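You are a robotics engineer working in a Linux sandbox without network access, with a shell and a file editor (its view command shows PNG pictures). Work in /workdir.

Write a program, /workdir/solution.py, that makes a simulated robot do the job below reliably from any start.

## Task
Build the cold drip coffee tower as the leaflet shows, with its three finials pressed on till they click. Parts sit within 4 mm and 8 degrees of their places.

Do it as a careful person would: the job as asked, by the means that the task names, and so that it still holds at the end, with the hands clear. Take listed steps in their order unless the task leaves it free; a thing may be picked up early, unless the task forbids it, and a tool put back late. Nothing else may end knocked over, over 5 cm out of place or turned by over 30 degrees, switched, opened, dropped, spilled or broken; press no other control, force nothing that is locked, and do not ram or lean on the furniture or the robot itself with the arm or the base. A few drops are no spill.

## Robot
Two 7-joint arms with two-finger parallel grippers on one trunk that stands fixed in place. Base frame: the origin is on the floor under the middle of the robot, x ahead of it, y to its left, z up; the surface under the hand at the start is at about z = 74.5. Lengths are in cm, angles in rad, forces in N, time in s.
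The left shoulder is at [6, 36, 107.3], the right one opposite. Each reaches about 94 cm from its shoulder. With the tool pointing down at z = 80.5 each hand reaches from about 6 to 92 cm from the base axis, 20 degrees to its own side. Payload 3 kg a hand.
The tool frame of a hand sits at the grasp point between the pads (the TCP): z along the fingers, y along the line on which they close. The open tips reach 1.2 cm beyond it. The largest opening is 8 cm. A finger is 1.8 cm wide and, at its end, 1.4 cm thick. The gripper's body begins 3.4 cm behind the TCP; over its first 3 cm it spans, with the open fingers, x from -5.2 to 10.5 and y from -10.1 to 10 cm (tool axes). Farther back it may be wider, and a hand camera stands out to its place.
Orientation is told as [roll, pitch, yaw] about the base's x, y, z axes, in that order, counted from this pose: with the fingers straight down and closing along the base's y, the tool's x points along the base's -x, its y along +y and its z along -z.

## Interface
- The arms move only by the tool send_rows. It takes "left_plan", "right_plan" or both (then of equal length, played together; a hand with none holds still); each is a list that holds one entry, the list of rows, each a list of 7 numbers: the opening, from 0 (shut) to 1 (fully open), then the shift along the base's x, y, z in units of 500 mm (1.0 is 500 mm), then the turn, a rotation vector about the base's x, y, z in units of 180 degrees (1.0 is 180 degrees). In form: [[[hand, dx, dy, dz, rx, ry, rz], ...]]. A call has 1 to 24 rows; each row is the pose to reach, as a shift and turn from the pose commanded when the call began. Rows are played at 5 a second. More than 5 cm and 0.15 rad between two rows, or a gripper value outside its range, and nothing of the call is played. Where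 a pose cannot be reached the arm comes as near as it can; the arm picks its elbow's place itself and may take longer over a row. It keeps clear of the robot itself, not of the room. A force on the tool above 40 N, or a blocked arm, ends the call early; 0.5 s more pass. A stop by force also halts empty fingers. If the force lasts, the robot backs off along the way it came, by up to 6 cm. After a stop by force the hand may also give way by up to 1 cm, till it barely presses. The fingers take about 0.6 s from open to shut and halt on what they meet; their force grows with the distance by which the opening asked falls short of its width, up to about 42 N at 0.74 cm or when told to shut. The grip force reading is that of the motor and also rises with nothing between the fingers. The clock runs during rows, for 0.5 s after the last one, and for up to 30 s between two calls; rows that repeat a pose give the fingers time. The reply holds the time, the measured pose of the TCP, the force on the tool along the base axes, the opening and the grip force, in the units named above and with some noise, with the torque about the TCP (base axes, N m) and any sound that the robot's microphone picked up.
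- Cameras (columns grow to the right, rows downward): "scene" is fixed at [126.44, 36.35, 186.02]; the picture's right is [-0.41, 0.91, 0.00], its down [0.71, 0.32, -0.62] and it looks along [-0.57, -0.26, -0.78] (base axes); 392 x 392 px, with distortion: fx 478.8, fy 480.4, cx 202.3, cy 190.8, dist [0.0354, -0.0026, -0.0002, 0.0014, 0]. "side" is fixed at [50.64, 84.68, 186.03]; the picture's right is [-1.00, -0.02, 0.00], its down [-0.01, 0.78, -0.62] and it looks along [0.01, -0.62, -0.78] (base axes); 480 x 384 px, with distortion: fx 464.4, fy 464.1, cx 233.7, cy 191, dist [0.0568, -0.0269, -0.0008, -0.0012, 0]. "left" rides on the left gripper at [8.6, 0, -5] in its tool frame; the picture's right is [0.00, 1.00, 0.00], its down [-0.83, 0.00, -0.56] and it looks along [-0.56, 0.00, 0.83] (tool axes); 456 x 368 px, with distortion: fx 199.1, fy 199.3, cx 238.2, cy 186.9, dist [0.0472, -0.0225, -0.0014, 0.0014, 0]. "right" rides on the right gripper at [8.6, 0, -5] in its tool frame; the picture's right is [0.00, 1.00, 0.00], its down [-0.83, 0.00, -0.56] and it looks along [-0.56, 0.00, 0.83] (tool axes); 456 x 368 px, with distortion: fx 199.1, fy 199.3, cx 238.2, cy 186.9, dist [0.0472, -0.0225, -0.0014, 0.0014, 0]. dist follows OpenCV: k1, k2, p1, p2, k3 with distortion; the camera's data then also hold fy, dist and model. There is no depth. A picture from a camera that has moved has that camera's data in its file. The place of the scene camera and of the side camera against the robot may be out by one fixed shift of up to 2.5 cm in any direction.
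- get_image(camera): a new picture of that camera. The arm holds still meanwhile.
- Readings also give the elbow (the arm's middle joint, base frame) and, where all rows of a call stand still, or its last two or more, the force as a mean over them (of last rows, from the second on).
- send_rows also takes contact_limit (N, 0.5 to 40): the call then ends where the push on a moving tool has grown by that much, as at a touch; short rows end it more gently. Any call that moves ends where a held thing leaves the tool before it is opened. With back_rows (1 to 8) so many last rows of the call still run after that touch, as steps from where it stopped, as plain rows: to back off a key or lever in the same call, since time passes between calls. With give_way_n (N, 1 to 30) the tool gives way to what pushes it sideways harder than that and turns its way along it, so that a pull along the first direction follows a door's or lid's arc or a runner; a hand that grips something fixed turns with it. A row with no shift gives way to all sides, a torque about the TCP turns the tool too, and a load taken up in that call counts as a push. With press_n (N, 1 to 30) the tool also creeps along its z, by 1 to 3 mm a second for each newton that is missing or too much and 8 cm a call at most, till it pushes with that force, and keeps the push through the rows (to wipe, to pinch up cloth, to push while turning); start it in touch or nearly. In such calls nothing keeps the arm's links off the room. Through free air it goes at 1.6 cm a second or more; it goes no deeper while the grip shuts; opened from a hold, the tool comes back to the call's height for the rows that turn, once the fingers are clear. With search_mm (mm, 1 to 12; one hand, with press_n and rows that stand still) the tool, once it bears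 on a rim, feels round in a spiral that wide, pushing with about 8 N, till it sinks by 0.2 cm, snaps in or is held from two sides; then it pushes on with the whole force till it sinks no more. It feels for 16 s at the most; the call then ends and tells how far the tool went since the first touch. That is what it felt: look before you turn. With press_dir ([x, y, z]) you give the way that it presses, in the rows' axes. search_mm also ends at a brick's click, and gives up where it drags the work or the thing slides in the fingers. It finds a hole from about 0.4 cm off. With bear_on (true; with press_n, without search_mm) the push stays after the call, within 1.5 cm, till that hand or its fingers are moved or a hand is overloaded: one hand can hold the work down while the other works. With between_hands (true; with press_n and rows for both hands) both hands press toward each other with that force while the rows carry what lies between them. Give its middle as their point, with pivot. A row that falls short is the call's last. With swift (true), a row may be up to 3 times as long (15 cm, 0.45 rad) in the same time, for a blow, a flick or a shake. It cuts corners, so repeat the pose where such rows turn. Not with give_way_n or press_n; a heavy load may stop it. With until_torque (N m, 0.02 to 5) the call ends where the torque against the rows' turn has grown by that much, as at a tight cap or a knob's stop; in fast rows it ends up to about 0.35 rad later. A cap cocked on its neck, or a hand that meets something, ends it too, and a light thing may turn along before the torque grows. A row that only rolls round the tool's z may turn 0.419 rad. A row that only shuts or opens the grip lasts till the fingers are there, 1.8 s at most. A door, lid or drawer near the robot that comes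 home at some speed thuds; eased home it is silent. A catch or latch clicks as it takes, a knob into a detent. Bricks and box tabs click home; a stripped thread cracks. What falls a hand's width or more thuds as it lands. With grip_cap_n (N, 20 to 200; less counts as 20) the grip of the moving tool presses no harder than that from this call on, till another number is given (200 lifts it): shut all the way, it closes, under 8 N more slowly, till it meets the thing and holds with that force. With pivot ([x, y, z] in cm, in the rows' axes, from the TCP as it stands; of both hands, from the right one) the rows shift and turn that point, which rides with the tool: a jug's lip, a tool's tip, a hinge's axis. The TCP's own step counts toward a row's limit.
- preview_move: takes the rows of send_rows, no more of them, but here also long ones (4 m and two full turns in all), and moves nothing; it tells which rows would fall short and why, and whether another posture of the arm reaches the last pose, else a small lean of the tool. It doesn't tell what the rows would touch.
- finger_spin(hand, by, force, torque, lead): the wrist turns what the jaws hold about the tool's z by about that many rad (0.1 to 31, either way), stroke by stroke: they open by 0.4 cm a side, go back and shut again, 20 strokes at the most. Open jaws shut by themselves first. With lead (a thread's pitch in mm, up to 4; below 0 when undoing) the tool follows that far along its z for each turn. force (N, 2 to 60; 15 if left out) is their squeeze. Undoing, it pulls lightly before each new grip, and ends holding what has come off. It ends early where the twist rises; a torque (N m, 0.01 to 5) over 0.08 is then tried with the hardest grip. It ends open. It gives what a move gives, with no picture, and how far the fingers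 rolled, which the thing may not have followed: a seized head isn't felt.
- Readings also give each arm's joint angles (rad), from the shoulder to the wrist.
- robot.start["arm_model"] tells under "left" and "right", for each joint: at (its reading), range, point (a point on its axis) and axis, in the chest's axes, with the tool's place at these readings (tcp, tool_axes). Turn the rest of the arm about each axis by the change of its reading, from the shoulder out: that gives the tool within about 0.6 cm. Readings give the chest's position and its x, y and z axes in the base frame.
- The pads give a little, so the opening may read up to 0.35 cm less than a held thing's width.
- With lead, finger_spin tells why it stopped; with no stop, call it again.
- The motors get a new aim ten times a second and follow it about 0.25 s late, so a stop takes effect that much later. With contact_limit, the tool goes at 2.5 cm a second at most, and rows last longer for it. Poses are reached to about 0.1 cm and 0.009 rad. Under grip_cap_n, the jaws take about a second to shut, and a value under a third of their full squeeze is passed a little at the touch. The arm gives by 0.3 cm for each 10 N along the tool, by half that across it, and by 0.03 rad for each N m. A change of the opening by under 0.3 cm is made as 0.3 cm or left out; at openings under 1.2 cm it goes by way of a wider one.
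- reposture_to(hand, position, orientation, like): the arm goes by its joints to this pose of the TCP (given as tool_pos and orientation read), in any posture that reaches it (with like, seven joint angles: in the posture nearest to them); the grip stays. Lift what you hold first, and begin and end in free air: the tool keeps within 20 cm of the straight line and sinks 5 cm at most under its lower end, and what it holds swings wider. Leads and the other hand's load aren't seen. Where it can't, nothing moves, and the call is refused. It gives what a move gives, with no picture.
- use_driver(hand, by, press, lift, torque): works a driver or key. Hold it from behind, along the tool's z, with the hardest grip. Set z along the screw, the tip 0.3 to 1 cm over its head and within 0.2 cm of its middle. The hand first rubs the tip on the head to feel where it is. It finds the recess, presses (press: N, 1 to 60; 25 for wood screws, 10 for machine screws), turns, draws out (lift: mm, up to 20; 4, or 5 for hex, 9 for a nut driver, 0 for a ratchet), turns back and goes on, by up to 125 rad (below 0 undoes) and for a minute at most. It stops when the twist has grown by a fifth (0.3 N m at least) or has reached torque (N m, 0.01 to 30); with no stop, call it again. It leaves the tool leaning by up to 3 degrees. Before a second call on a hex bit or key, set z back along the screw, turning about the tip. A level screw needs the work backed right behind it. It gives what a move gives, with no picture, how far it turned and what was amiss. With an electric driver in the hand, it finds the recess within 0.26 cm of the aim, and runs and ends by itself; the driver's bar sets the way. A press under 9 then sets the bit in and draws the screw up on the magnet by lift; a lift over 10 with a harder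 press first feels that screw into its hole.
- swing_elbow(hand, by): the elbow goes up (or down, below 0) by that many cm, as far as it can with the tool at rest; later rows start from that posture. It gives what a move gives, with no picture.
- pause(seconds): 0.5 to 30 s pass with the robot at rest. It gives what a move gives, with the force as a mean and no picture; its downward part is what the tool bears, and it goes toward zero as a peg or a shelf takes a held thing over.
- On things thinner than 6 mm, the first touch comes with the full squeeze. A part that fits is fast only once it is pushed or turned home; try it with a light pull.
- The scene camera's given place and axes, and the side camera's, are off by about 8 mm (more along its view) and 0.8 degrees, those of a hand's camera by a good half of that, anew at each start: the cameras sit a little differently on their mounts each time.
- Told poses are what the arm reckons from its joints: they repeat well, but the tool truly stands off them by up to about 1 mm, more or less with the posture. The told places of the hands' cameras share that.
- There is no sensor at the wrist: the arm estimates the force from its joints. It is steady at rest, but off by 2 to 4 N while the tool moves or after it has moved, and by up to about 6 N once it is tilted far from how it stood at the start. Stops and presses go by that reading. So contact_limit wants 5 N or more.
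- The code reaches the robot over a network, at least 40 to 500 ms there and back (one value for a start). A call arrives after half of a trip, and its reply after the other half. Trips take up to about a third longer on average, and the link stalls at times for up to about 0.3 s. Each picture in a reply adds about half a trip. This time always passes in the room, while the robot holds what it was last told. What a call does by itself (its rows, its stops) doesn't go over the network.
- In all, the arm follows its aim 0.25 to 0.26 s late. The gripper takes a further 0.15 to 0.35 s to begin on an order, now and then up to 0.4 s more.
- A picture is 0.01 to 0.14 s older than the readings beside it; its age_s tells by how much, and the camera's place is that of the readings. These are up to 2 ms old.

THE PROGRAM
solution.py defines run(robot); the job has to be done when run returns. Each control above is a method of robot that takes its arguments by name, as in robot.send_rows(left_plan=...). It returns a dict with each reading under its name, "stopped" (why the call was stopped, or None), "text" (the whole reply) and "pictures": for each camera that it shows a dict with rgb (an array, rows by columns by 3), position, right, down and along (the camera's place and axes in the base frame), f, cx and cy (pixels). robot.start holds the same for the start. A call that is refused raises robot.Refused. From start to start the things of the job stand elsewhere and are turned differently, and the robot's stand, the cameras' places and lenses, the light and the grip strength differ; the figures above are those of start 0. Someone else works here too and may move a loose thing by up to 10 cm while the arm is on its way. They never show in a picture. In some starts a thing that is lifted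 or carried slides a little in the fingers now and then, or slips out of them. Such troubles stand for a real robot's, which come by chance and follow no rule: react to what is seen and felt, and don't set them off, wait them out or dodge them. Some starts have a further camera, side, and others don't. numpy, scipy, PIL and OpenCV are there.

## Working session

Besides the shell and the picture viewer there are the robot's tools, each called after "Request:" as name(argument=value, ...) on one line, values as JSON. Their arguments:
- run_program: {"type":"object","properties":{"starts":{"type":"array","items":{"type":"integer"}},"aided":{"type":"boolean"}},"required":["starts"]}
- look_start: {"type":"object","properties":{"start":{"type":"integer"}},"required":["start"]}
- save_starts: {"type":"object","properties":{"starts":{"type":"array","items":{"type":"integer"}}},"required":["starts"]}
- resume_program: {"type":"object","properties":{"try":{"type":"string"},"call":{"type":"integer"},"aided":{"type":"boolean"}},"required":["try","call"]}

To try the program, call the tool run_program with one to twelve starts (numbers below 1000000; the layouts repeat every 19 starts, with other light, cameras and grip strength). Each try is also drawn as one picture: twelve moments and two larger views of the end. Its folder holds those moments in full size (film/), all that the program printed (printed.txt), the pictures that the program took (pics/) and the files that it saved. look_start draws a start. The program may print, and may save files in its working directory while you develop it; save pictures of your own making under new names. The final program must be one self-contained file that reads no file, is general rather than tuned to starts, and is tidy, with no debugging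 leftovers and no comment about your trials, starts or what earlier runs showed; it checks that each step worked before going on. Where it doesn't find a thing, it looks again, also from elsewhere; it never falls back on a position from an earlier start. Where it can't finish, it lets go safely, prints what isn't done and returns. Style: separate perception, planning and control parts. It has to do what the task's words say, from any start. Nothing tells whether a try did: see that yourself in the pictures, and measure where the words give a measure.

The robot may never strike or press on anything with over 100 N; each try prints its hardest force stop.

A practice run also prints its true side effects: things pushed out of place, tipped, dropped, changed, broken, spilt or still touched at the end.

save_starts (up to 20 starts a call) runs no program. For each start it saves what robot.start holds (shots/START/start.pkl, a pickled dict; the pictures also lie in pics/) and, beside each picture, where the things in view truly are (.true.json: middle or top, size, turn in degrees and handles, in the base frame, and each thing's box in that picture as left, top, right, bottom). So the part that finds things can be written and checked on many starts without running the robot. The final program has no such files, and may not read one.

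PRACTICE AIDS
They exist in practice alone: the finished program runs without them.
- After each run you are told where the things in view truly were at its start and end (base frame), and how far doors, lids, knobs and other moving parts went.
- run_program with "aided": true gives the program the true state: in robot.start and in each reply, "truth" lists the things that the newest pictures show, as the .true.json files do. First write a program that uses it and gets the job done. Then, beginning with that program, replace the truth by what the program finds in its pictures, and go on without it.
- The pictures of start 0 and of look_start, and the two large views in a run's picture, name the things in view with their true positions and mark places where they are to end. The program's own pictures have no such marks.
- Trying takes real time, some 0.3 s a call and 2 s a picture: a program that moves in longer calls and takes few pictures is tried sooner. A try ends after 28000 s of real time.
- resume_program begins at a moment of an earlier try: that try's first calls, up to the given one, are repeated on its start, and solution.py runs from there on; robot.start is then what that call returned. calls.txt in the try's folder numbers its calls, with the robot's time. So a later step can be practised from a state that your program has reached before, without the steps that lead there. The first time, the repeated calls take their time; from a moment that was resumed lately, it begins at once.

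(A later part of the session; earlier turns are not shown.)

View /workdir/v/a.png

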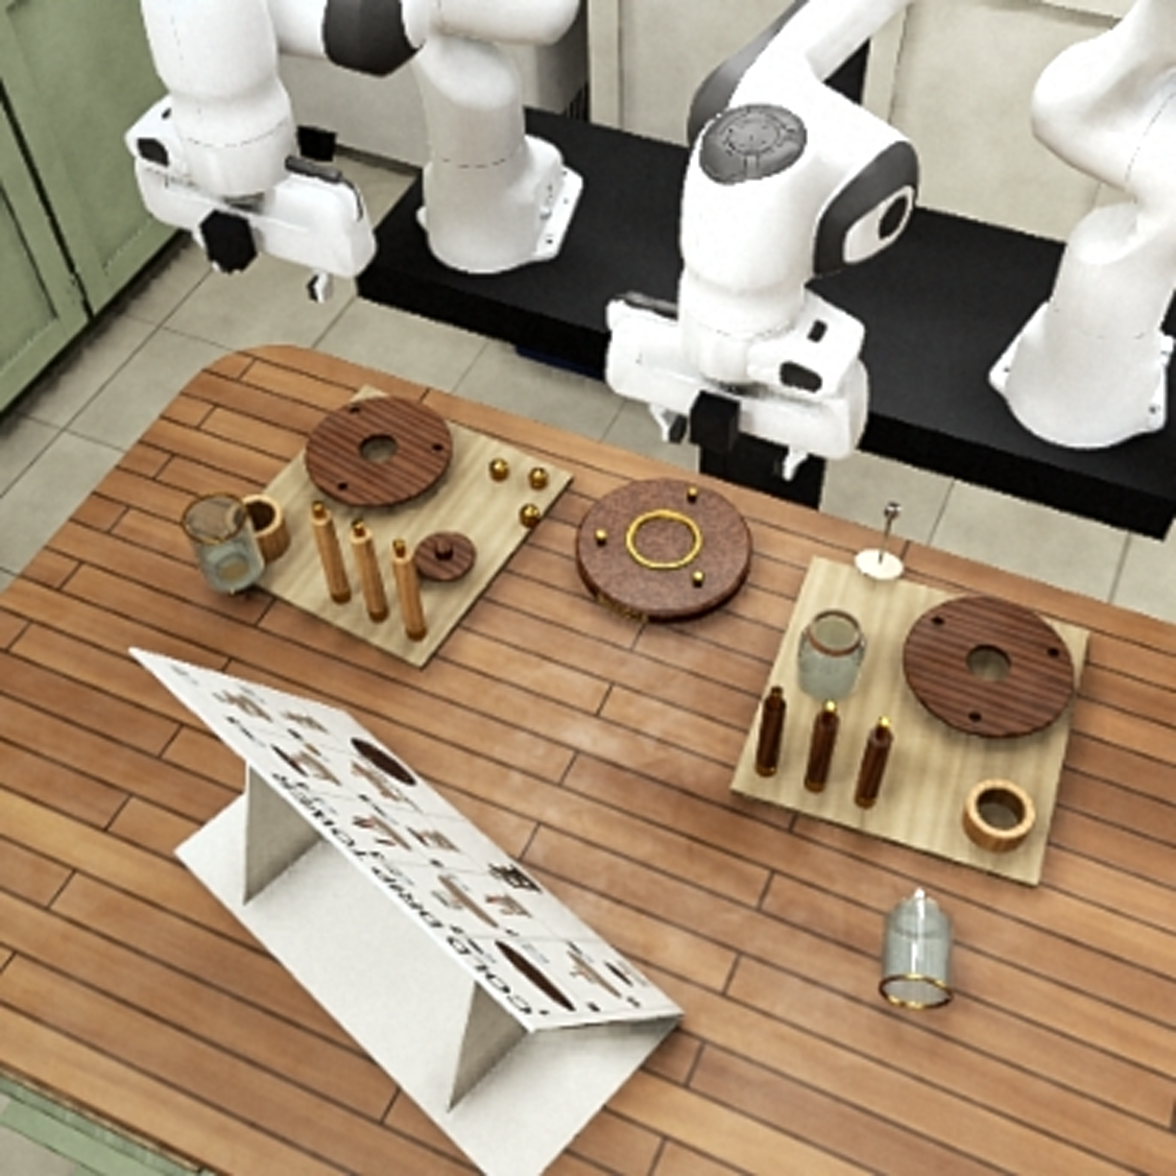

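View /workdir/v/b.png

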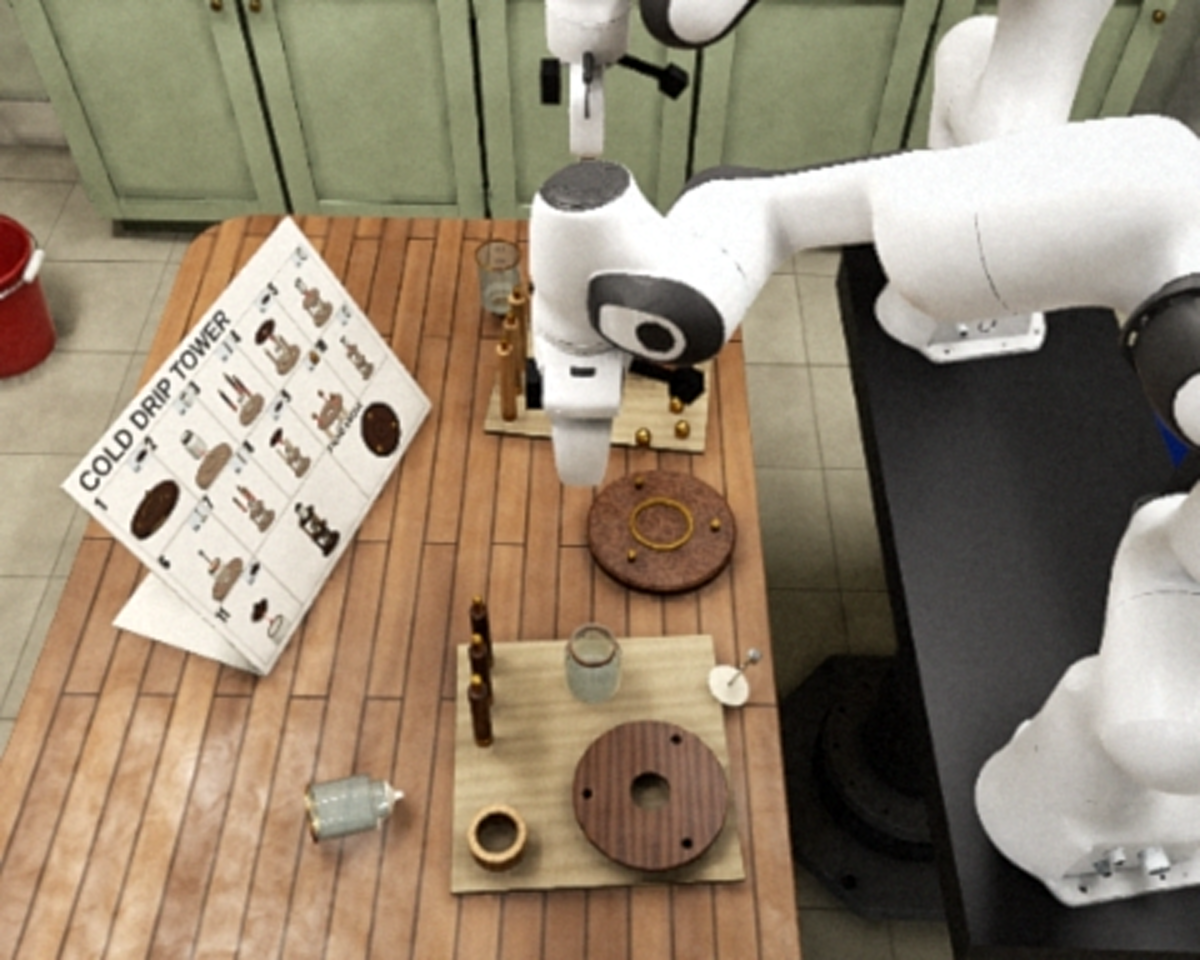

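```bash
cd /workdir; cat > sheet.py <<'E'
import cv2,numpy as np,sys
def sheet(files,out,cols,s=1,crop=None,labels=None):
    ims=[]
    for i,f in enumerate(files):
        im=cv2.imread(f) if isinstance(f,str) else f
        if crop: im=im[crop[1]:crop[3],crop[0]:crop[2]]
        im=cv2.resize(im,None,fx=s,fy=s,interpolation=cv2.INTER_CUBIC)
        if labels: cv2.putText(im,str(labels[i]),(5,20),0,0.7,(0,0,255),2)
        ims.append(im)
    h=max(i.shape[0] for i in ims); w=max(i.shape[1] for i in ims)
    rows=(len(ims)+cols-1)//cols
    o=np.zeros((rows*h,cols*w,3),np.uint8)
    for i,im in enumerate(ims):
        o[i//cols*h:i//cols*h+im.shape[0],i%cols*w:i%cols*w+im.shape[1]]=im
    cv2.imwrite(out,o)
E
python3 -c "
from sheet import *
sheet([f'shots/{i}/pics/000_scene.png' for i in range(1,10)],'v/a.png',3,1.5,labels=range(1,10))
sheet([f'shots/{i}/pics/000_scene.png' for i in range(10,19)],'v/b.png',3,1.5,labels=range(10,19))
"
python3 -c "
import json,pickle,glob
for s in range(19):
    seen={}
    for c in ['scene','side','left','right']:
        try: d=json.load(open(f'shots/{s}/pics/000_{c}.true.json'))
        except: continue
        for t in d['things']: seen[(t['name'],tuple(t['centre']))]=t
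    st=pickle.load(open(f'shots/{s}/start.pkl','rb'))
    print('==',s,list(st['pictures']),st['left_tool_pos'],st['right_tool_pos'],st['chest position'])
    print('; '.join(f\"{k[0].replace('tower ','').replace('drip ','')} {k[1][0]},{k[1][1]},{k[1][2]} y{t['yaw']:.0f}\"+(f\" T{t['tilt']}\" if t['tilt'] else '') for k,t in sorted(seen.items())))
"
```

```text
== 0 ['scene', 'right', 'left', 'side'] [53.14, 12.52, 103.54] [53.42, -29.08, 107.46] [-0.01, 0.0, 107.29]
carafe 51.9,23.2,79.3 y-86; base 44.1,3.4,76.3 y85; filter stone 36.3,23.6,78.6 y28 T19; finial 41.7,-16.2,76.5 y-90; finial 46.0,-10.5,76.5 y-60; flask lid 54.3,-15.8,77.0 y-96; grounds glass 74.6,38.3,77.3 y104 T90; long post 62.0,-23.2,82.4 y-96; long post 62.5,-18.7,82.4 y-96; long post 63.0,-14.3,82.4 y-96; short post 62.9,30.4,81.8 y-86; short post 63.2,25.9,81.8 y-86; short post 63.5,21.5,81.8 y-86; deck 44.8,-28.6,77.1 y-96; deck 46.0,36.5,77.1 y-86; water flask 65.1,-33.0,80.4 y3
== 1 ['scene', 'right', 'left', 'side'] [65.95, 11.33, 103.52] [44.63, -33.42, 99.72] [-0.01, -0.01, 107.31]
carafe 61.8,18.6,79.0 y179 T20; base 54.8,3.6,76.3 y-102; filter stone 46.8,18.2,78.7 y-141 T26; finial 44.6,-19.5,76.5 y-107; finial 46.3,-12.1,76.5 y38; flask lid 59.0,-15.7,77.0 y-85; grounds glass 69.5,56.1,77.3 y-173 T90; long post 67.2,-12.4,82.4 y-85; long post 67.6,-16.9,82.4 y-85; long post 68.1,-21.4,82.4 y-85; short post 69.5,31.6,81.8 y-89; short post 69.6,22.6,81.8 y-89; short post 69.6,27.1,81.8 y-89; deck 52.3,-30.1,77.1 y-85; deck 53.0,38.6,77.1 y-89; water flask 73.7,-34.6,80.4 y88
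== 2 ['scene', 'right', 'left', 'side'] [40.72, 4.62, 106.25] [57.51, -35.12, 103.29] [0.01, -0.01, 107.32]
carafe 64.7,18.5,79.3 y161; base 58.6,0.5,76.3 y79; filter stone 49.3,23.0,79.1 y-15; finial 58.1,-22.4,76.5 y-4; finial 59.8,-14.3,75.5 y-92; flask lid 66.3,-19.9,77.0 y-153; grounds glass 82.7,31.0,77.3 y-130 T90; long post 73.0,-27.0,82.4 y-90; long post 73.0,-22.5,82.4 y-90; long post 73.0,-18.0,82.4 y-90; short post 74.0,18.6,81.8 y-91; short post 74.1,23.1,81.8 y-91; short post 74.2,27.6,81.8 y-91; deck 56.5,-34.2,77.1 y-90; deck 57.9,35.1,77.1 y-91; water flask 75.6,-43.4,80.4 y113
== 3 ['scene', 'right', 'left', 'side'] [40.8, 4.27, 106.27] [48.93, -35.24, 109.2] [-0.01, -0.0, 107.32]
carafe 60.8,13.9,79.0 y69 T17; base 58.9,-1.2,76.3 y-77; filter stone 47.2,22.9,79.1 y-178; finial 48.1,-23.2,76.5 y-116; finial 52.9,-13.5,75.5 y-168 T88; flask lid 59.7,-20.4,77.0 y-89; grounds glass 75.2,41.9,77.7 y98 T47; long post 68.2,-17.7,82.4 y-89; long post 68.3,-22.2,82.4 y-89; long post 68.4,-26.7,82.4 y-89; short post 68.0,18.0,81.8 y-90; short post 68.0,22.5,81.8 y-90; short post 68.0,27.0,81.8 y-90; deck 51.5,34.2,77.1 y-90; deck 52.1,-34.3,77.1 y-89; water flask 82.3,-38.0,77.5 y92 T90
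== 4 ['scene', 'right', 'left', 'side'] [53.45, 15.86, 102.35] [53.89, -36.81, 103.64] [-0.01, 0.01, 107.29]
carafe 62.7,26.0,79.3 y-112; base 57.9,5.8,76.3 y63; filter stone 50.9,25.4,79.1 y-89; finial 56.4,-15.3,76.5 y-3; finial 57.9,-19.1,76.5 y99; flask lid 64.0,-12.2,77.0 y-132; grounds glass 69.4,43.3,80.1 y-89; long post 72.1,-13.3,82.4 y-89; long post 72.2,-17.8,82.4 y-89; long post 72.3,-22.3,82.4 y-89; short post 71.2,32.4,81.8 y-89; short post 71.3,27.9,81.8 y-89; short post 71.4,23.4,81.8 y-89; deck 54.5,39.2,77.1 y-89; deck 56.0,-29.9,77.1 y-89; water flask 77.5,-29.6,80.4 y100
== 5 ['scene', 'right', 'left', 'side'] [48.44, 19.38, 104.57] [62.43, -31.21, 108.84] [-0.01, -0.01, 107.29]
carafe 48.9,30.9,79.3 y-90; base 50.7,9.9,76.3 y75; filter stone 67.5,54.2,78.6 y61 T17; finial 42.8,-7.7,76.5 y127; finial 57.0,-3.6,75.5 y164 T88; flask lid 55.5,-10.9,77.0 y-93; grounds glass 77.2,43.9,77.3 y34 T90; long post 63.6,-17.8,82.4 y-93; long post 63.8,-13.3,82.4 y-93; long post 64.1,-8.8,82.4 y-93; short post 63.0,28.0,81.8 y-90; short post 63.0,32.5,81.8 y-90; short post 63.0,37.0,81.8 y-92; deck 46.5,44.2,77.1 y-90; deck 46.7,-24.1,77.1 y-93; water flask 59.0,-34.7,80.4 y-167
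== 6 ['scene', 'right', 'left', 'side'] [61.93, 20.61, 101.21] [53.7, -30.34, 105.94] [0.02, 0.0, 107.29]
carafe 57.7,30.4,79.3 y34; base 56.6,11.7,76.3 y27; filter stone 48.3,30.3,79.1 y159; finial 52.0,-8.0,76.5 y-90; finial 52.9,-12.5,76.5 y-114; flask lid 59.5,-10.5,77.0 y-90; grounds glass 69.7,59.9,77.3 y-17 T90; long post 68.0,-17.0,82.4 y-90; long post 68.0,-12.5,82.4 y-90; long post 68.0,-8.0,82.4 y-90; short post 65.5,27.8,81.8 y-92; short post 65.7,32.3,81.8 y-92; short post 65.8,36.8,81.8 y-92; deck 49.6,44.6,77.1 y-92; deck 51.5,-24.2,77.1 y-90; water flask 81.6,-20.3,77.5 y99 T90
== 7 ['scene', 'right', 'left', 'side'] [61.64, 26.53, 106.09] [45.83, -25.48, 100.71] [0.0, 0.0, 107.29]
carafe 42.3,27.4,79.3 y42; base 46.5,10.6,76.3 y-98; filter stone 35.2,32.7,79.1 y-99; finial 36.1,-13.6,76.5 y130; finial 43.5,-10.1,76.5 y145; flask lid 50.3,-7.4,77.0 y-116; grounds glass 56.8,59.2,77.3 y-12 T90; long post 58.0,-17.0,82.4 y-90; long post 58.0,-12.5,82.4 y-90; long post 58.0,-8.0,82.4 y-90; short post 55.0,26.9,81.8 y-99; short post 55.8,31.3,81.8 y-99; short post 56.5,35.7,81.8 y-99; deck 41.4,45.5,77.1 y-99; deck 41.5,-24.2,77.1 y-90; water flask 63.0,-32.2,80.4 y72
== 8 ['scene', 'right', 'left', 'side'] [54.17, 17.55, 103.66] [51.22, -37.91, 106.25] [-0.01, -0.02, 107.3]
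carafe 41.5,24.1,79.3 y-87; base 37.6,3.0,76.3 y-87; filter stone 32.5,23.5,79.1 y-87; finial 28.1,-18.1,76.5 y-111; finial 29.2,-10.8,76.5 y21; flask lid 44.8,-15.8,77.0 y-91; grounds glass 58.6,38.1,77.7 y-5 T47; long post 51.4,-22.1,82.4 y-91; long post 51.5,-17.6,82.4 y-91; long post 51.6,-13.1,82.4 y-91; short post 52.6,31.2,81.8 y-87; short post 52.8,26.7,81.8 y-87; short post 53.1,22.2,81.8 y-87; deck 34.7,-28.9,77.1 y-91; deck 35.7,37.4,77.1 y-87; water flask 54.9,-28.1,80.4 y72
== 9 ['scene', 'right', 'left', 'side'] [62.35, 13.02, 108.04] [44.93, -33.66, 106.4] [0.0, 0.02, 107.31]
carafe 43.3,20.8,79.3 y-93; base 39.2,0.9,76.3 y63; filter stone 27.9,21.6,78.6 y172 T21; finial 27.2,-19.0,75.5 y-158; finial 39.5,-17.3,76.5 y-127; flask lid 45.9,-17.9,77.0 y-95; grounds glass 60.9,28.1,77.3 y21 T90; long post 54.3,-26.1,82.4 y-94; long post 54.6,-21.6,82.4 y-94; long post 54.9,-17.1,82.4 y-94; short post 54.6,17.6,81.8 y-93; short post 54.9,22.1,81.8 y-93; short post 55.1,26.6,81.8 y-96; deck 37.3,-32.1,77.1 y-94; deck 39.1,34.8,77.1 y-93; water flask 47.8,-25.4,78.8 y14 T77
== 10 ['scene', 'right', 'left', 'side'] [40.9, 3.73, 107.39] [41.68, -32.08, 104.55] [-0.0, 0.01, 107.3]
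carafe 49.8,16.6,79.3 y157; base 45.7,-1.3,76.3 y-104; filter stone 37.7,18.4,79.1 y167; finial 39.3,-20.6,76.5 y-90; finial 47.5,-13.1,75.5 y19 T88; flask lid 49.5,-20.5,77.0 y-90; grounds glass 59.7,32.8,79.9 y-87; long post 58.0,-27.0,82.4 y-90; long post 58.0,-22.5,82.4 y-90; long post 58.0,-18.0,82.4 y-90; short post 58.2,18.2,81.8 y-93; short post 58.4,22.7,81.8 y-93; short post 58.7,27.2,81.8 y-93; deck 41.5,-34.2,77.1 y-90; deck 42.6,35.3,77.1 y-93; water flask 72.1,-41.8,77.5 y73 T90
== 11 ['scene', 'right', 'left', 'side'] [49.27, 14.88, 99.33] [47.86, -34.33, 103.83] [0.01, 0.01, 107.29]
carafe 59.6,24.3,79.3 y-136; base 54.4,5.8,76.3 y-26; filter stone 46.7,27.1,79.1 y89; finial 39.3,-15.5,75.5 y94 T88; finial 54.4,-15.2,76.5 y-157; flask lid 61.1,-15.4,77.0 y-91; grounds glass 68.2,47.4,79.9 y-125; long post 69.5,-22.1,82.4 y-91; long post 69.6,-17.6,82.4 y-91; long post 69.7,-13.1,82.4 y-91; short post 65.9,32.5,81.8 y-89; short post 66.0,28.0,81.8 y-89; short post 66.1,23.5,81.8 y-89; deck 49.2,39.3,77.1 y-89; deck 52.8,-29.0,77.1 y-91; water flask 71.4,-40.7,80.4 y97
== 12 ['scene', 'right', 'left', 'side'] [40.92, 3.02, 109.48] [41.71, -34.79, 103.54] [0.01, -0.0, 107.32]
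carafe 50.7,16.3,79.3 y58; base 42.3,-4.4,76.3 y-179; filter stone 40.4,16.8,79.1 y32; finial 30.7,-23.5,75.5 y101 T88; finial 39.8,-28.5,76.5 y-85; flask lid 49.6,-25.6,77.0 y-85; grounds glass 60.4,36.7,79.9 y-47; long post 57.8,-22.3,82.4 y-85; long post 58.2,-26.8,82.4 y-85; long post 58.6,-31.2,82.4 y-85; short post 57.0,13.3,81.8 y-91; short post 57.1,17.8,81.8 y-91; short post 57.2,22.3,81.8 y-91; deck 40.8,29.8,77.1 y-91; deck 42.9,-40.0,77.1 y-85; water flask 60.2,-49.3,80.4 y-103
== 13 ['scene', 'right', 'left', 'side'] [64.24, 20.26, 105.37] [59.34, -29.36, 107.42] [-0.0, -0.02, 107.29]
carafe 67.1,24.8,79.3 y-110; base 60.7,8.8,76.3 y-103; filter stone 56.2,27.1,79.1 y-81; finial 54.5,-12.5,76.5 y-90; finial 57.0,-8.0,76.5 y-90; flask lid 64.5,-10.5,77.0 y-90; grounds glass 85.3,46.4,77.3 y-80 T90; long post 73.0,-17.0,82.4 y-90; long post 73.0,-12.5,82.4 y-90; long post 73.0,-8.0,82.4 y-90; short post 75.4,36.8,81.8 y-81; short post 76.1,32.4,81.8 y-81; short post 76.9,28.0,81.8 y-81; deck 56.5,-24.2,77.1 y-90; deck 58.0,41.3,77.1 y-81; water flask 75.3,-34.3,80.4 y-114
== 14 ['scene', 'right', 'left', 'side'] [54.67, 16.62, 103.69] [50.14, -36.18, 108.09] [-0.01, -0.02, 107.31]
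carafe 49.5,26.8,79.3 y-95; base 43.7,2.8,76.3 y178; filter stone 40.8,24.3,79.1 y76; finial 42.4,-18.0,76.5 y110; finial 53.5,-9.4,75.5 y44; flask lid 49.5,-15.5,77.0 y-90; grounds glass 61.1,43.3,80.1 y-95; long post 58.0,-22.0,82.4 y-90; long post 58.0,-17.5,82.4 y-90; long post 58.0,-13.0,82.4 y-90; short post 60.7,23.2,81.8 y-95; short post 61.1,27.7,81.8 y-95; short post 61.6,32.2,81.8 y-95; deck 41.5,-29.2,77.1 y-90; deck 45.8,40.9,77.1 y-95; water flask 71.1,-28.4,77.5 y107 T90
== 15 ['scene', 'right', 'left', 'side'] [65.96, 21.34, 105.43] [59.05, -26.62, 101.52] [0.02, -0.01, 107.31]
carafe 56.4,29.7,79.3 y67; base 52.6,9.2,76.3 y-103; filter stone 40.0,29.9,79.1 y146; finial 44.4,-14.1,76.5 y-93; finial 58.5,-3.1,75.5 y-10 T88; flask lid 54.5,-10.5,77.0 y-90; grounds glass 60.9,55.3,77.7 y154 T48; long post 63.0,-17.0,82.4 y-90; long post 63.0,-12.5,82.4 y-90; long post 63.0,-8.0,82.4 y-90; short post 64.4,26.0,81.8 y-95; short post 64.8,30.5,81.8 y-95; short post 65.2,35.0,81.8 y-95; deck 46.5,-24.2,77.1 y-90; deck 49.4,43.5,77.1 y-95; water flask 63.3,-35.4,80.4 y16
== 16 ['scene', 'right', 'left', 'side'] [66.02, 17.97, 106.57] [49.76, -26.85, 106.45] [0.0, 0.01, 107.3]
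carafe 63.0,30.7,79.3 y-135; base 57.2,10.9,76.3 y-155; filter stone 46.9,28.8,79.1 y117; finial 55.0,-12.3,76.5 y84; finial 56.7,-8.2,76.5 y-91; flask lid 65.6,-11.0,77.0 y-173; grounds glass 77.1,47.1,77.8 y-18 T46; long post 72.6,-17.5,82.4 y-91; long post 72.6,-13.0,82.4 y-91; long post 72.7,-8.5,82.4 y-91; short post 70.4,37.7,81.8 y-88; short post 70.6,33.2,81.8 y-88; short post 70.7,28.7,81.8 y-88; deck 53.7,44.3,77.1 y-88; deck 55.9,-24.4,77.1 y-91; water flask 69.5,-34.5,80.4 y-115
== 17 ['scene', 'right', 'left', 'side'] [53.77, 11.87, 108.93] [55.5, -25.79, 101.56] [-0.01, 0.0, 107.3]
carafe 63.7,23.3,79.3 y-58; base 57.5,4.5,76.3 y-126; filter stone 51.8,24.4,79.1 y92; finial 52.9,-10.9,76.5 y119; finial 58.2,-18.1,76.5 y-40; flask lid 64.5,-15.5,77.0 y-90; grounds glass 82.2,49.2,77.3 y119 T90; long post 73.0,-22.0,82.4 y-90; long post 73.0,-17.5,82.4 y-90; long post 73.0,-13.0,82.4 y-90; short post 73.5,23.6,81.8 y-90; short post 73.6,28.1,81.8 y-90; short post 73.6,32.6,81.8 y-90; deck 56.5,-29.2,77.1 y-90; deck 57.1,39.9,77.1 y-90; water flask 76.7,-36.9,80.4 y159
== 18 ['scene', 'right', 'left', 'side'] [51.78, 24.69, 103.54] [53.01, -26.57, 103.62] [0.01, -0.01, 107.28]
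carafe 50.8,31.5,79.3 y-75; base 49.7,16.0,76.3 y-97; filter stone 42.3,29.5,78.6 y94 T19; finial 44.5,-4.9,76.5 y98; finial 45.8,5.0,75.5 y-179 T88; flask lid 56.9,-6.2,77.0 y-96; grounds glass 63.5,48.3,79.9 y-83; long post 64.7,-13.6,82.4 y-96; long post 65.1,-9.1,82.4 y-96; long post 65.6,-4.6,82.4 y-96; short post 60.1,33.2,81.8 y-93; short post 60.3,37.7,81.8 y-93; short post 60.5,42.2,81.8 y-93; deck 44.3,50.1,77.1 y-93; deck 47.5,-19.0,77.1 y-96; water flask 75.7,-28.6,77.5 y-114 T90
```

View /workdir/v/a.png

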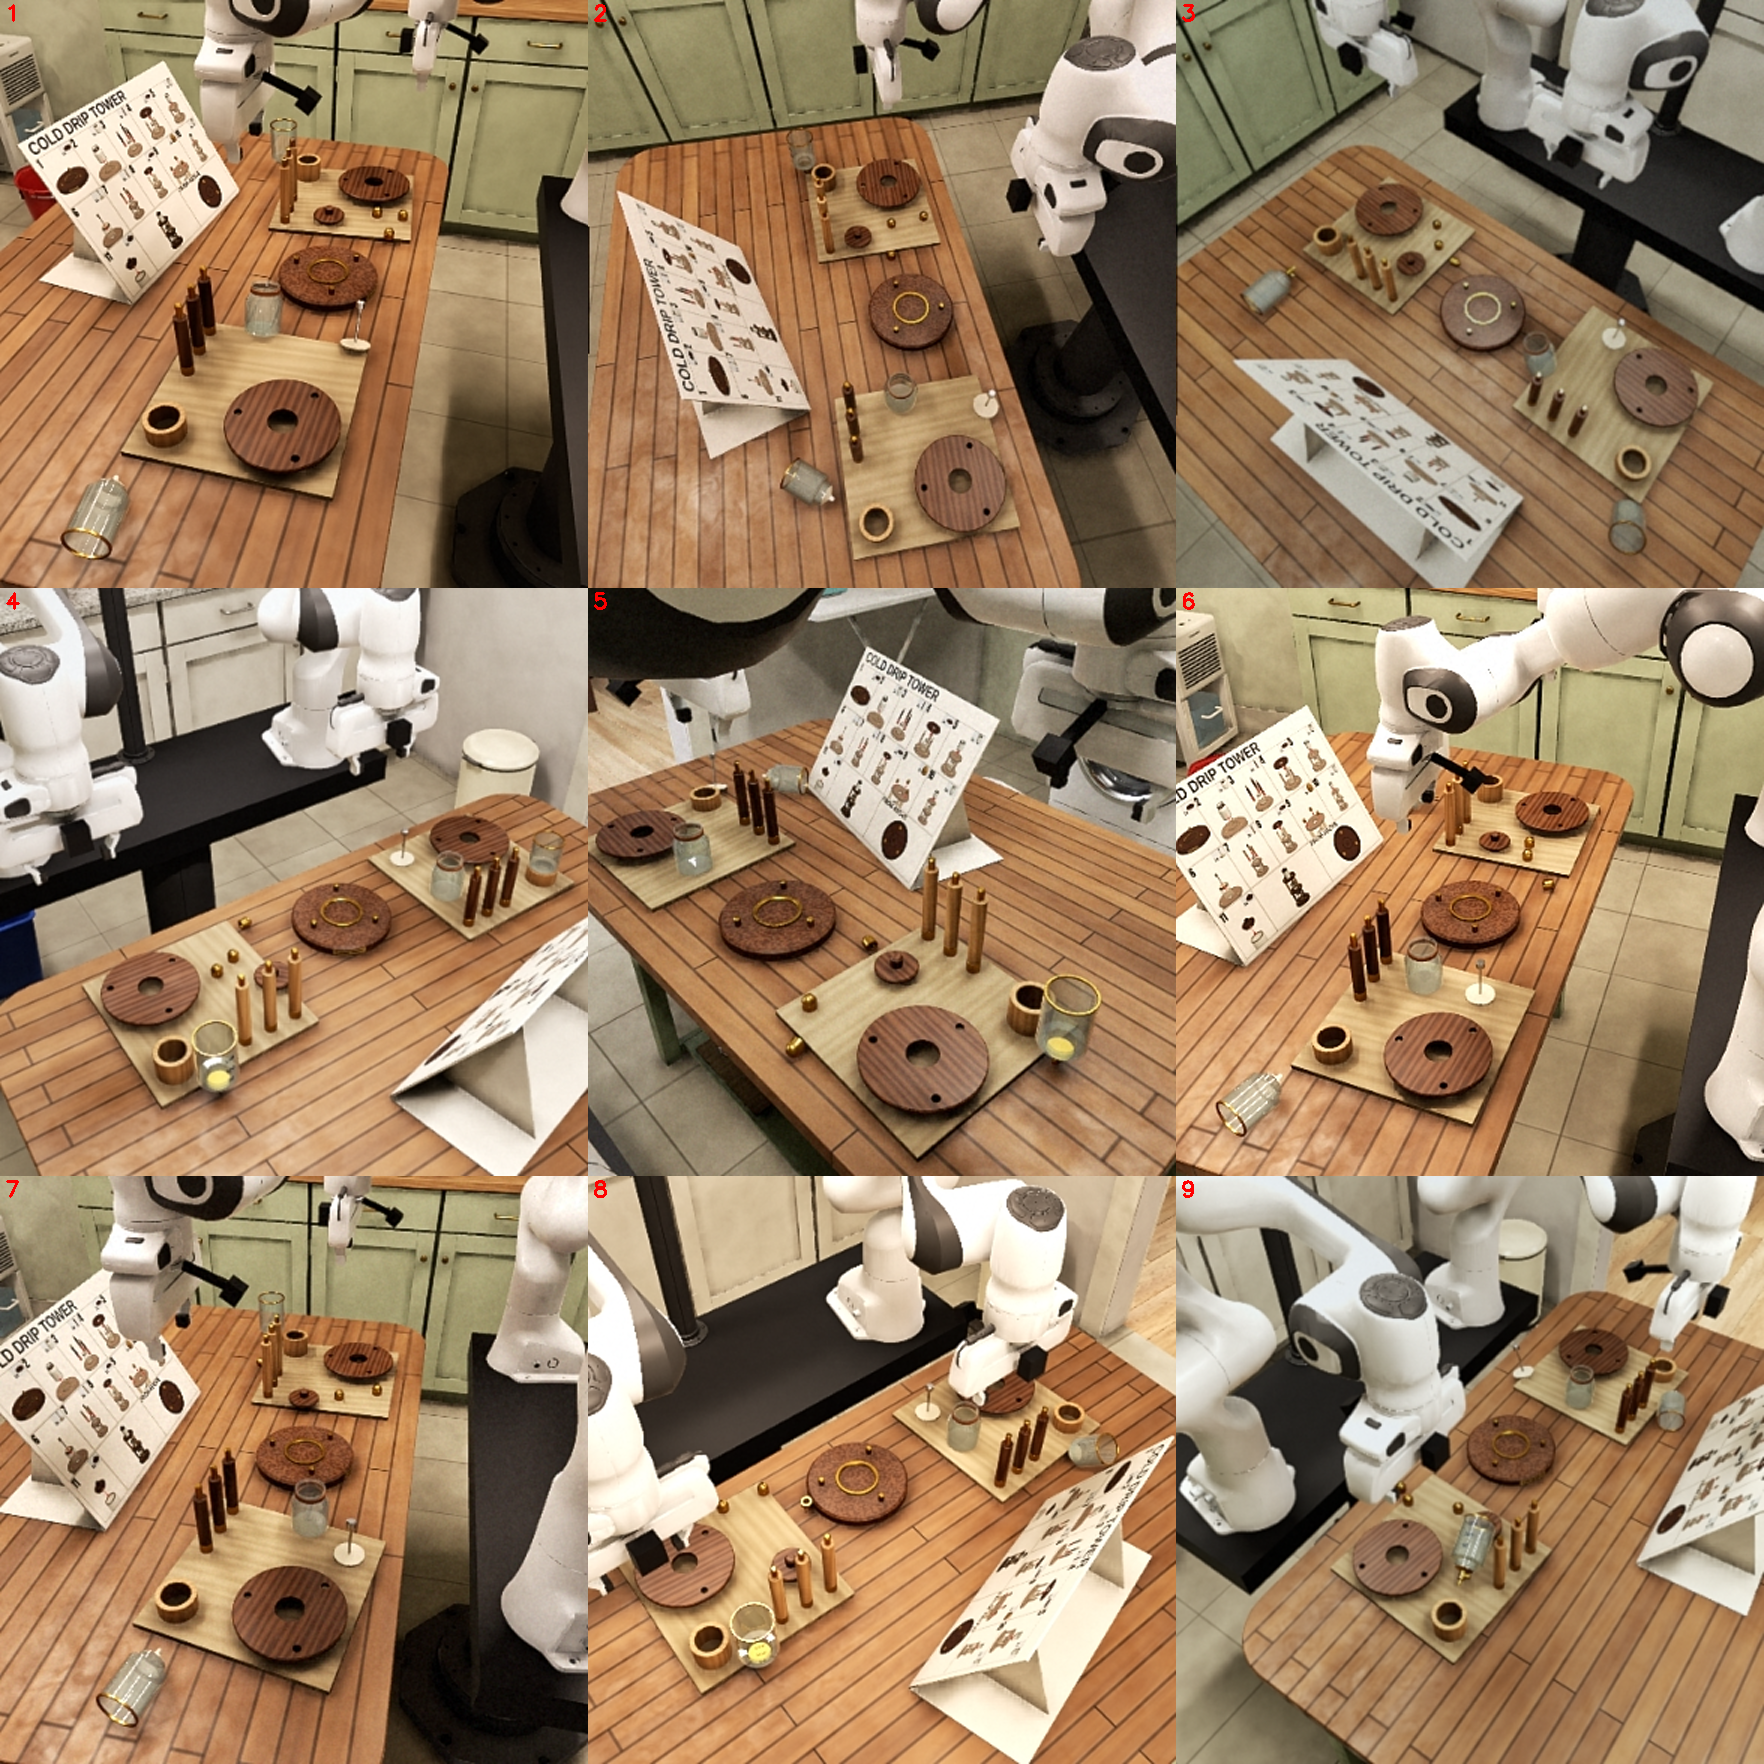

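View /workdir/v/b.png

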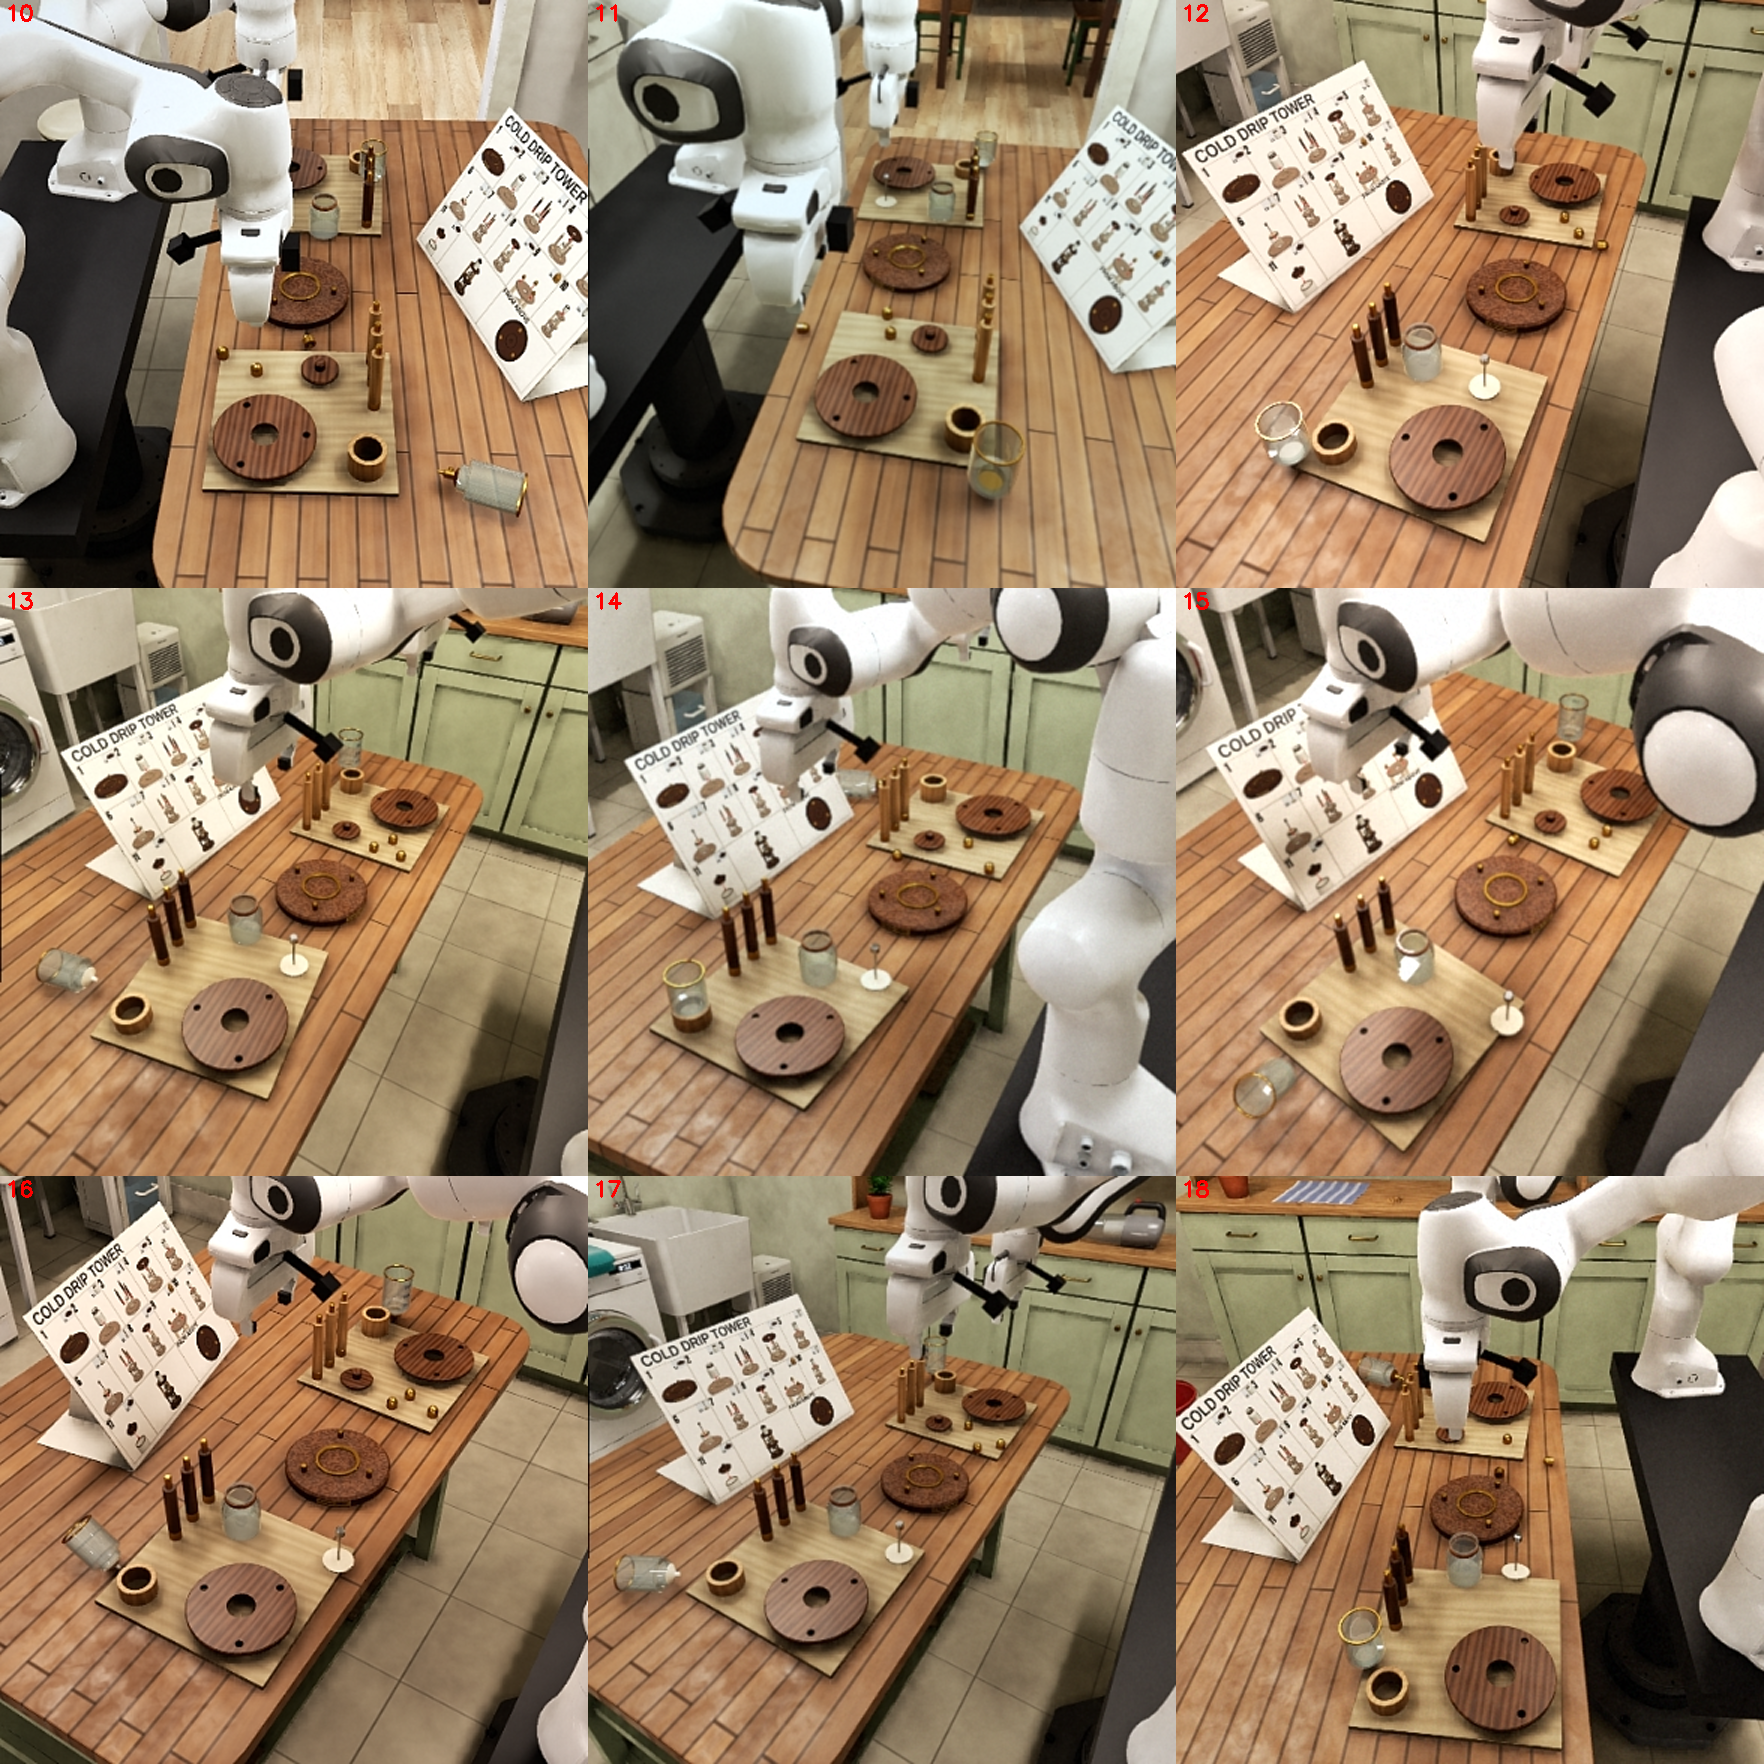

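```bash
cd /workdir; cat > solution.py <<'E'
import numpy as np, os, sys, pickle, time
from scipy.spatial.transform import Rotation as Rot
R0=np.diag([-1.,1.,-1.])
def rpy(o): return Rot.from_euler('xyz',o).as_matrix()@R0
class H:
    def __init__(s,robot,side):
        s.r=robot; s.side=side; s.last=robot.start; s.open=1.0
    def pose(s):
        return np.array(s.last[s.side+'_tool_pos']), rpy(s.last[s.side+'_orientation'])
    def go(s,p,R,step=4.0,**kw):
        p0,Rr=s.pose(); d=np.array(p)-p0; w=Rot.from_matrix(R@Rr.T).as_rotvec()
        n=max(1,int(np.ceil(max(np.linalg.norm(d)/step,np.linalg.norm(w)/0.13))))
        k=0
        while k<n:
            m=min(23,n-k)
            rows=[[s.open,*(d*(i+1)/n/50),*(w*(i+1)/n/np.pi)] for i in range(m)]
            rows.append(rows[-1])
            t=time.time()
            s.last=s.r.send_rows(**{s.side+'_plan':[rows]},**kw); k+=m
            print(s.side,'stopped',s.last['stopped'],s.last[s.side+'_tool_pos'],s.last[s.side+'_orientation'],'want',np.round(p,2),'t',s.last['time_s'],'real %.2f'%(time.time()-t),list(s.last['pictures']))
def run(robot):
    print(os.getcwd(), sys.version, os.path.exists('/workdir/sheet.py'), os.cpu_count())
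    print([a for a in dir(robot) if not a.startswith('_')])
    L=H(robot,'left')
    # leaflet in start 0: about x 90, y 5
    for p,o in [((62,0,104),(0,-0.3,-0.3)),((70,0,100),(0,-0.3,-0.3)),((76,8,100),(0,-0.3,-0.3)),((72,-8,100),(0,-0.3,-0.3))]:
        L.go(p,rpy(o))
        t=time.time();r=robot.get_image(camera='left');print('img',time.time()-t,r['time_s'])
    print(L.last['text'])
    print(r['text'])
E
```

```text
(no output)
```

Request:
run_program(starts=[0], aided=true)

```text
start 0: the program crashed; ended at 2 s after 2 calls; force stops 0; side effects: none; picture: runs/002_start0/film.png
truly, at the start (base frame, cm): drip tower base middle [44.1, 3.4, 76.3], turned 85.0 degrees; drip carafe middle [51.9, 23.2, 79.3], turned -86.0 degrees; short tower post middle [62.9, 30.4, 81.8], turned -86.0 degrees; long tower post middle [63.0, -14.3, 82.4], turned -96.0 degrees; short tower post middle [63.2, 25.9, 81.8], turned -86.0 degrees; long tower post middle [62.5, -18.7, 82.4], turned -96.0 degrees; short tower post middle [63.5, 21.5, 81.8], turned -86.0 degrees; long tower post middle [62.0, -23.2, 82.4], turned -96.0 degrees; tower deck middle [46.0, 36.5, 77.1], turned -86.0 degrees; tower deck middle [44.8, -28.6, 77.1], turned -96.0 degrees; grounds glass middle [74.6, 38.3, 77.3], turned 104.0 degrees; filter stone middle [36.3, 23.6, 78.6], turned 28.0 degrees; water flask middle [65.1, -33.0, 80.4], turned 3.0 degrees; flask lid middle [54.3, -15.8, 77.0], turned -96.0 degrees; finial middle [46.0, -10.5, 76.5], turned -60.0 degrees; finial middle [41.7, -16.2, 76.5], turned -90.0 degrees
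truly, at the end (base frame, cm): drip tower base middle [44.1, 3.4, 76.3], turned 85.0 degrees; drip carafe middle [51.9, 23.2, 79.3], turned -86.0 degrees; short tower post middle [62.9, 30.4, 81.8], turned -86.0 degrees; long tower post middle [63.0, -14.3, 82.4], turned -96.0 degrees; short tower post middle [63.2, 25.9, 81.8], turned -86.0 degrees; long tower post middle [62.5, -18.7, 82.4], turned -96.0 degrees; short tower post middle [63.5, 21.5, 81.8], turned -86.0 degrees; long tower post middle [62.0, -23.2, 82.4], turned -96.0 degrees; tower deck middle [46.0, 36.5, 77.1], turned -86.0 degrees; tower deck middle [44.8, -28.6, 77.1], turned -96.0 degrees; grounds glass middle [74.6, 38.3, 77.3], turned 104.0 degrees; filter stone middle [36.3, 23.6, 78.6], turned 28.0 degrees; water flask middle [65.1, -33.0, 80.4], turned 3.0 degrees; flask lid middle [54.3, -15.8, 77.0], turned -96.0 degrees; finial middle [46.0, -10.5, 76.5], turned -60.0 degrees; finial middle [41.7, -16.2, 76.5], turned -90.0 degrees
/workdir/runs/002_start0 3.13.15 (main, Aug  5 2026, 12:25:43) [GCC 15.3.0] True 2
['Refused', 'start']
left stopped None [61.96, -0.02, 104.01] [0.004, -0.298, -0.302] want [ 62   0 104] t 1.7 real 0.98 []
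Traceback (most recent call last):
  File "solution.py", line 28, in run
    t=time.time();r=robot.get_image(camera='left');print('img',time.time()-t,r['time_s'])
                                                                             ~^^^^^^^^^^
KeyError: 'time_s'
```

```bash
cd /workdir; sed -i "s/print('img',time.time()-t,r\['time_s'\])/print('img',time.time()-t,r.keys())/" solution.py
```

```text
(no output)
```

Request:
run_program(starts=[0], aided=true)

```text
start 0: the program ran to its end; ended at 7 s after 8 calls; force stops 0; side effects: none; picture: runs/003_start0/film.png
truly, at the start (base frame, cm): drip tower base middle [44.1, 3.4, 76.3], turned 85.0 degrees; drip carafe middle [51.9, 23.2, 79.3], turned -86.0 degrees; short tower post middle [62.9, 30.4, 81.8], turned -86.0 degrees; long tower post middle [63.0, -14.3, 82.4], turned -96.0 degrees; short tower post middle [63.2, 25.9, 81.8], turned -86.0 degrees; long tower post middle [62.5, -18.7, 82.4], turned -96.0 degrees; short tower post middle [63.5, 21.5, 81.8], turned -86.0 degrees; long tower post middle [62.0, -23.2, 82.4], turned -96.0 degrees; tower deck middle [46.0, 36.5, 77.1], turned -86.0 degrees; tower deck middle [44.8, -28.6, 77.1], turned -96.0 degrees; grounds glass middle [74.6, 38.3, 77.3], turned 104.0 degrees; filter stone middle [36.3, 23.6, 78.6], turned 28.0 degrees; water flask middle [65.1, -33.0, 80.4], turned 3.0 degrees; flask lid middle [54.3, -15.8, 77.0], turned -96.0 degrees; finial middle [46.0, -10.5, 76.5], turned -60.0 degrees; finial middle [41.7, -16.2, 76.5], turned -90.0 degrees
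truly, at the end (base frame, cm): drip tower base middle [44.1, 3.4, 76.3], turned 85.0 degrees; drip carafe middle [51.9, 23.2, 79.3], turned -86.0 degrees; short tower post middle [62.9, 30.4, 81.8], turned -86.0 degrees; long tower post middle [63.0, -14.3, 82.4], turned -96.0 degrees; short tower post middle [63.2, 25.9, 81.8], turned -86.0 degrees; long tower post middle [62.5, -18.7, 82.4], turned -96.0 degrees; short tower post middle [63.5, 21.5, 81.8], turned -86.0 degrees; long tower post middle [62.0, -23.2, 82.4], turned -96.0 degrees; tower deck middle [46.0, 36.5, 77.1], turned -86.0 degrees; tower deck middle [44.8, -28.6, 77.1], turned -96.0 degrees; grounds glass middle [74.6, 38.3, 77.3], turned 104.0 degrees; filter stone middle [36.3, 23.6, 78.6], turned 28.0 degrees; water flask middle [65.1, -33.0, 80.4], turned 3.0 degrees; flask lid middle [54.3, -15.8, 77.0], turned -96.0 degrees; finial middle [46.0, -10.5, 76.5], turned -60.0 degrees; finial middle [41.7, -16.2, 76.5], turned -90.0 degrees
/workdir/runs/003_start0 3.13.15 (main, Aug  5 2026, 12:25:43) [GCC 15.3.0] True 2
['Refused', 'start']
left stopped None [62.0, 0.06, 103.97] [0.002, -0.296, -0.297] want [ 62   0 104] t 1.6 real 0.98 []
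img 0.5189237594604492 dict_keys(['stopped', 'text', 'taken', 'truth', 'pictures'])
left stopped None [70.04, -0.02, 99.98] [-0.004, -0.298, -0.303] want [ 70   0 100] t 3.1 real 0.82 []
img 0.4694178104400635 dict_keys(['stopped', 'text', 'taken', 'truth', 'pictures'])
left stopped None [75.96, 8.02, 100.04] [0.003, -0.307, -0.298] want [ 76   8 100] t 4.8 real 0.87 []
img 0.3922464847564697 dict_keys(['stopped', 'text', 'taken', 'truth', 'pictures'])
left stopped None [72.01, -8.08, 100.03] [0.0, -0.3, -0.304] want [ 72  -8 100] t 6.9 real 1.10 []
img 0.5283668041229248 dict_keys(['stopped', 'text', 'taken', 'truth', 'pictures'])
time_s: 6.9
left_tool_pos: [72.01, -8.08, 100.03]
left_orientation: [0.0, -0.3, -0.304]
left_force: [2.5, -0.2, -0.5]
left_ft_torque: [-0.07, 0.4, -0.05]
left_finger_gap: 8.01
left_gripper_force: 0.0
left_joint angles: [0.515, 0.709, 0.122, 1.297, -0.218, 0.862, 0.412]
left_elbow: [28.8, 21.9, 125.91]
right_tool_pos: [53.4, -29.12, 107.46]
right_orientation: [0.0, 0.0, 0.0]
right_force: [-0.2, -0.1, -0.5]
right_ft_torque: [0.1, -0.13, 0.05]
right_finger_gap: 8.01
right_gripper_force: 0.1
right_joint angles: [0.059, -0.206, 0.08, 2.292, 0.019, 1.056, 0.129]
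right_elbow: [7.49, -35.19, 139.88]
left joints allow a turn about the tool's z of: [4.363, -1.92]
chest position: [-0.01, 0.0, 107.29]
chest axes: [[1.0, -0.0001, 0.0], [0.0001, 1.0, 0.0], [0.0, 0.0, 1.0]]
taken
```

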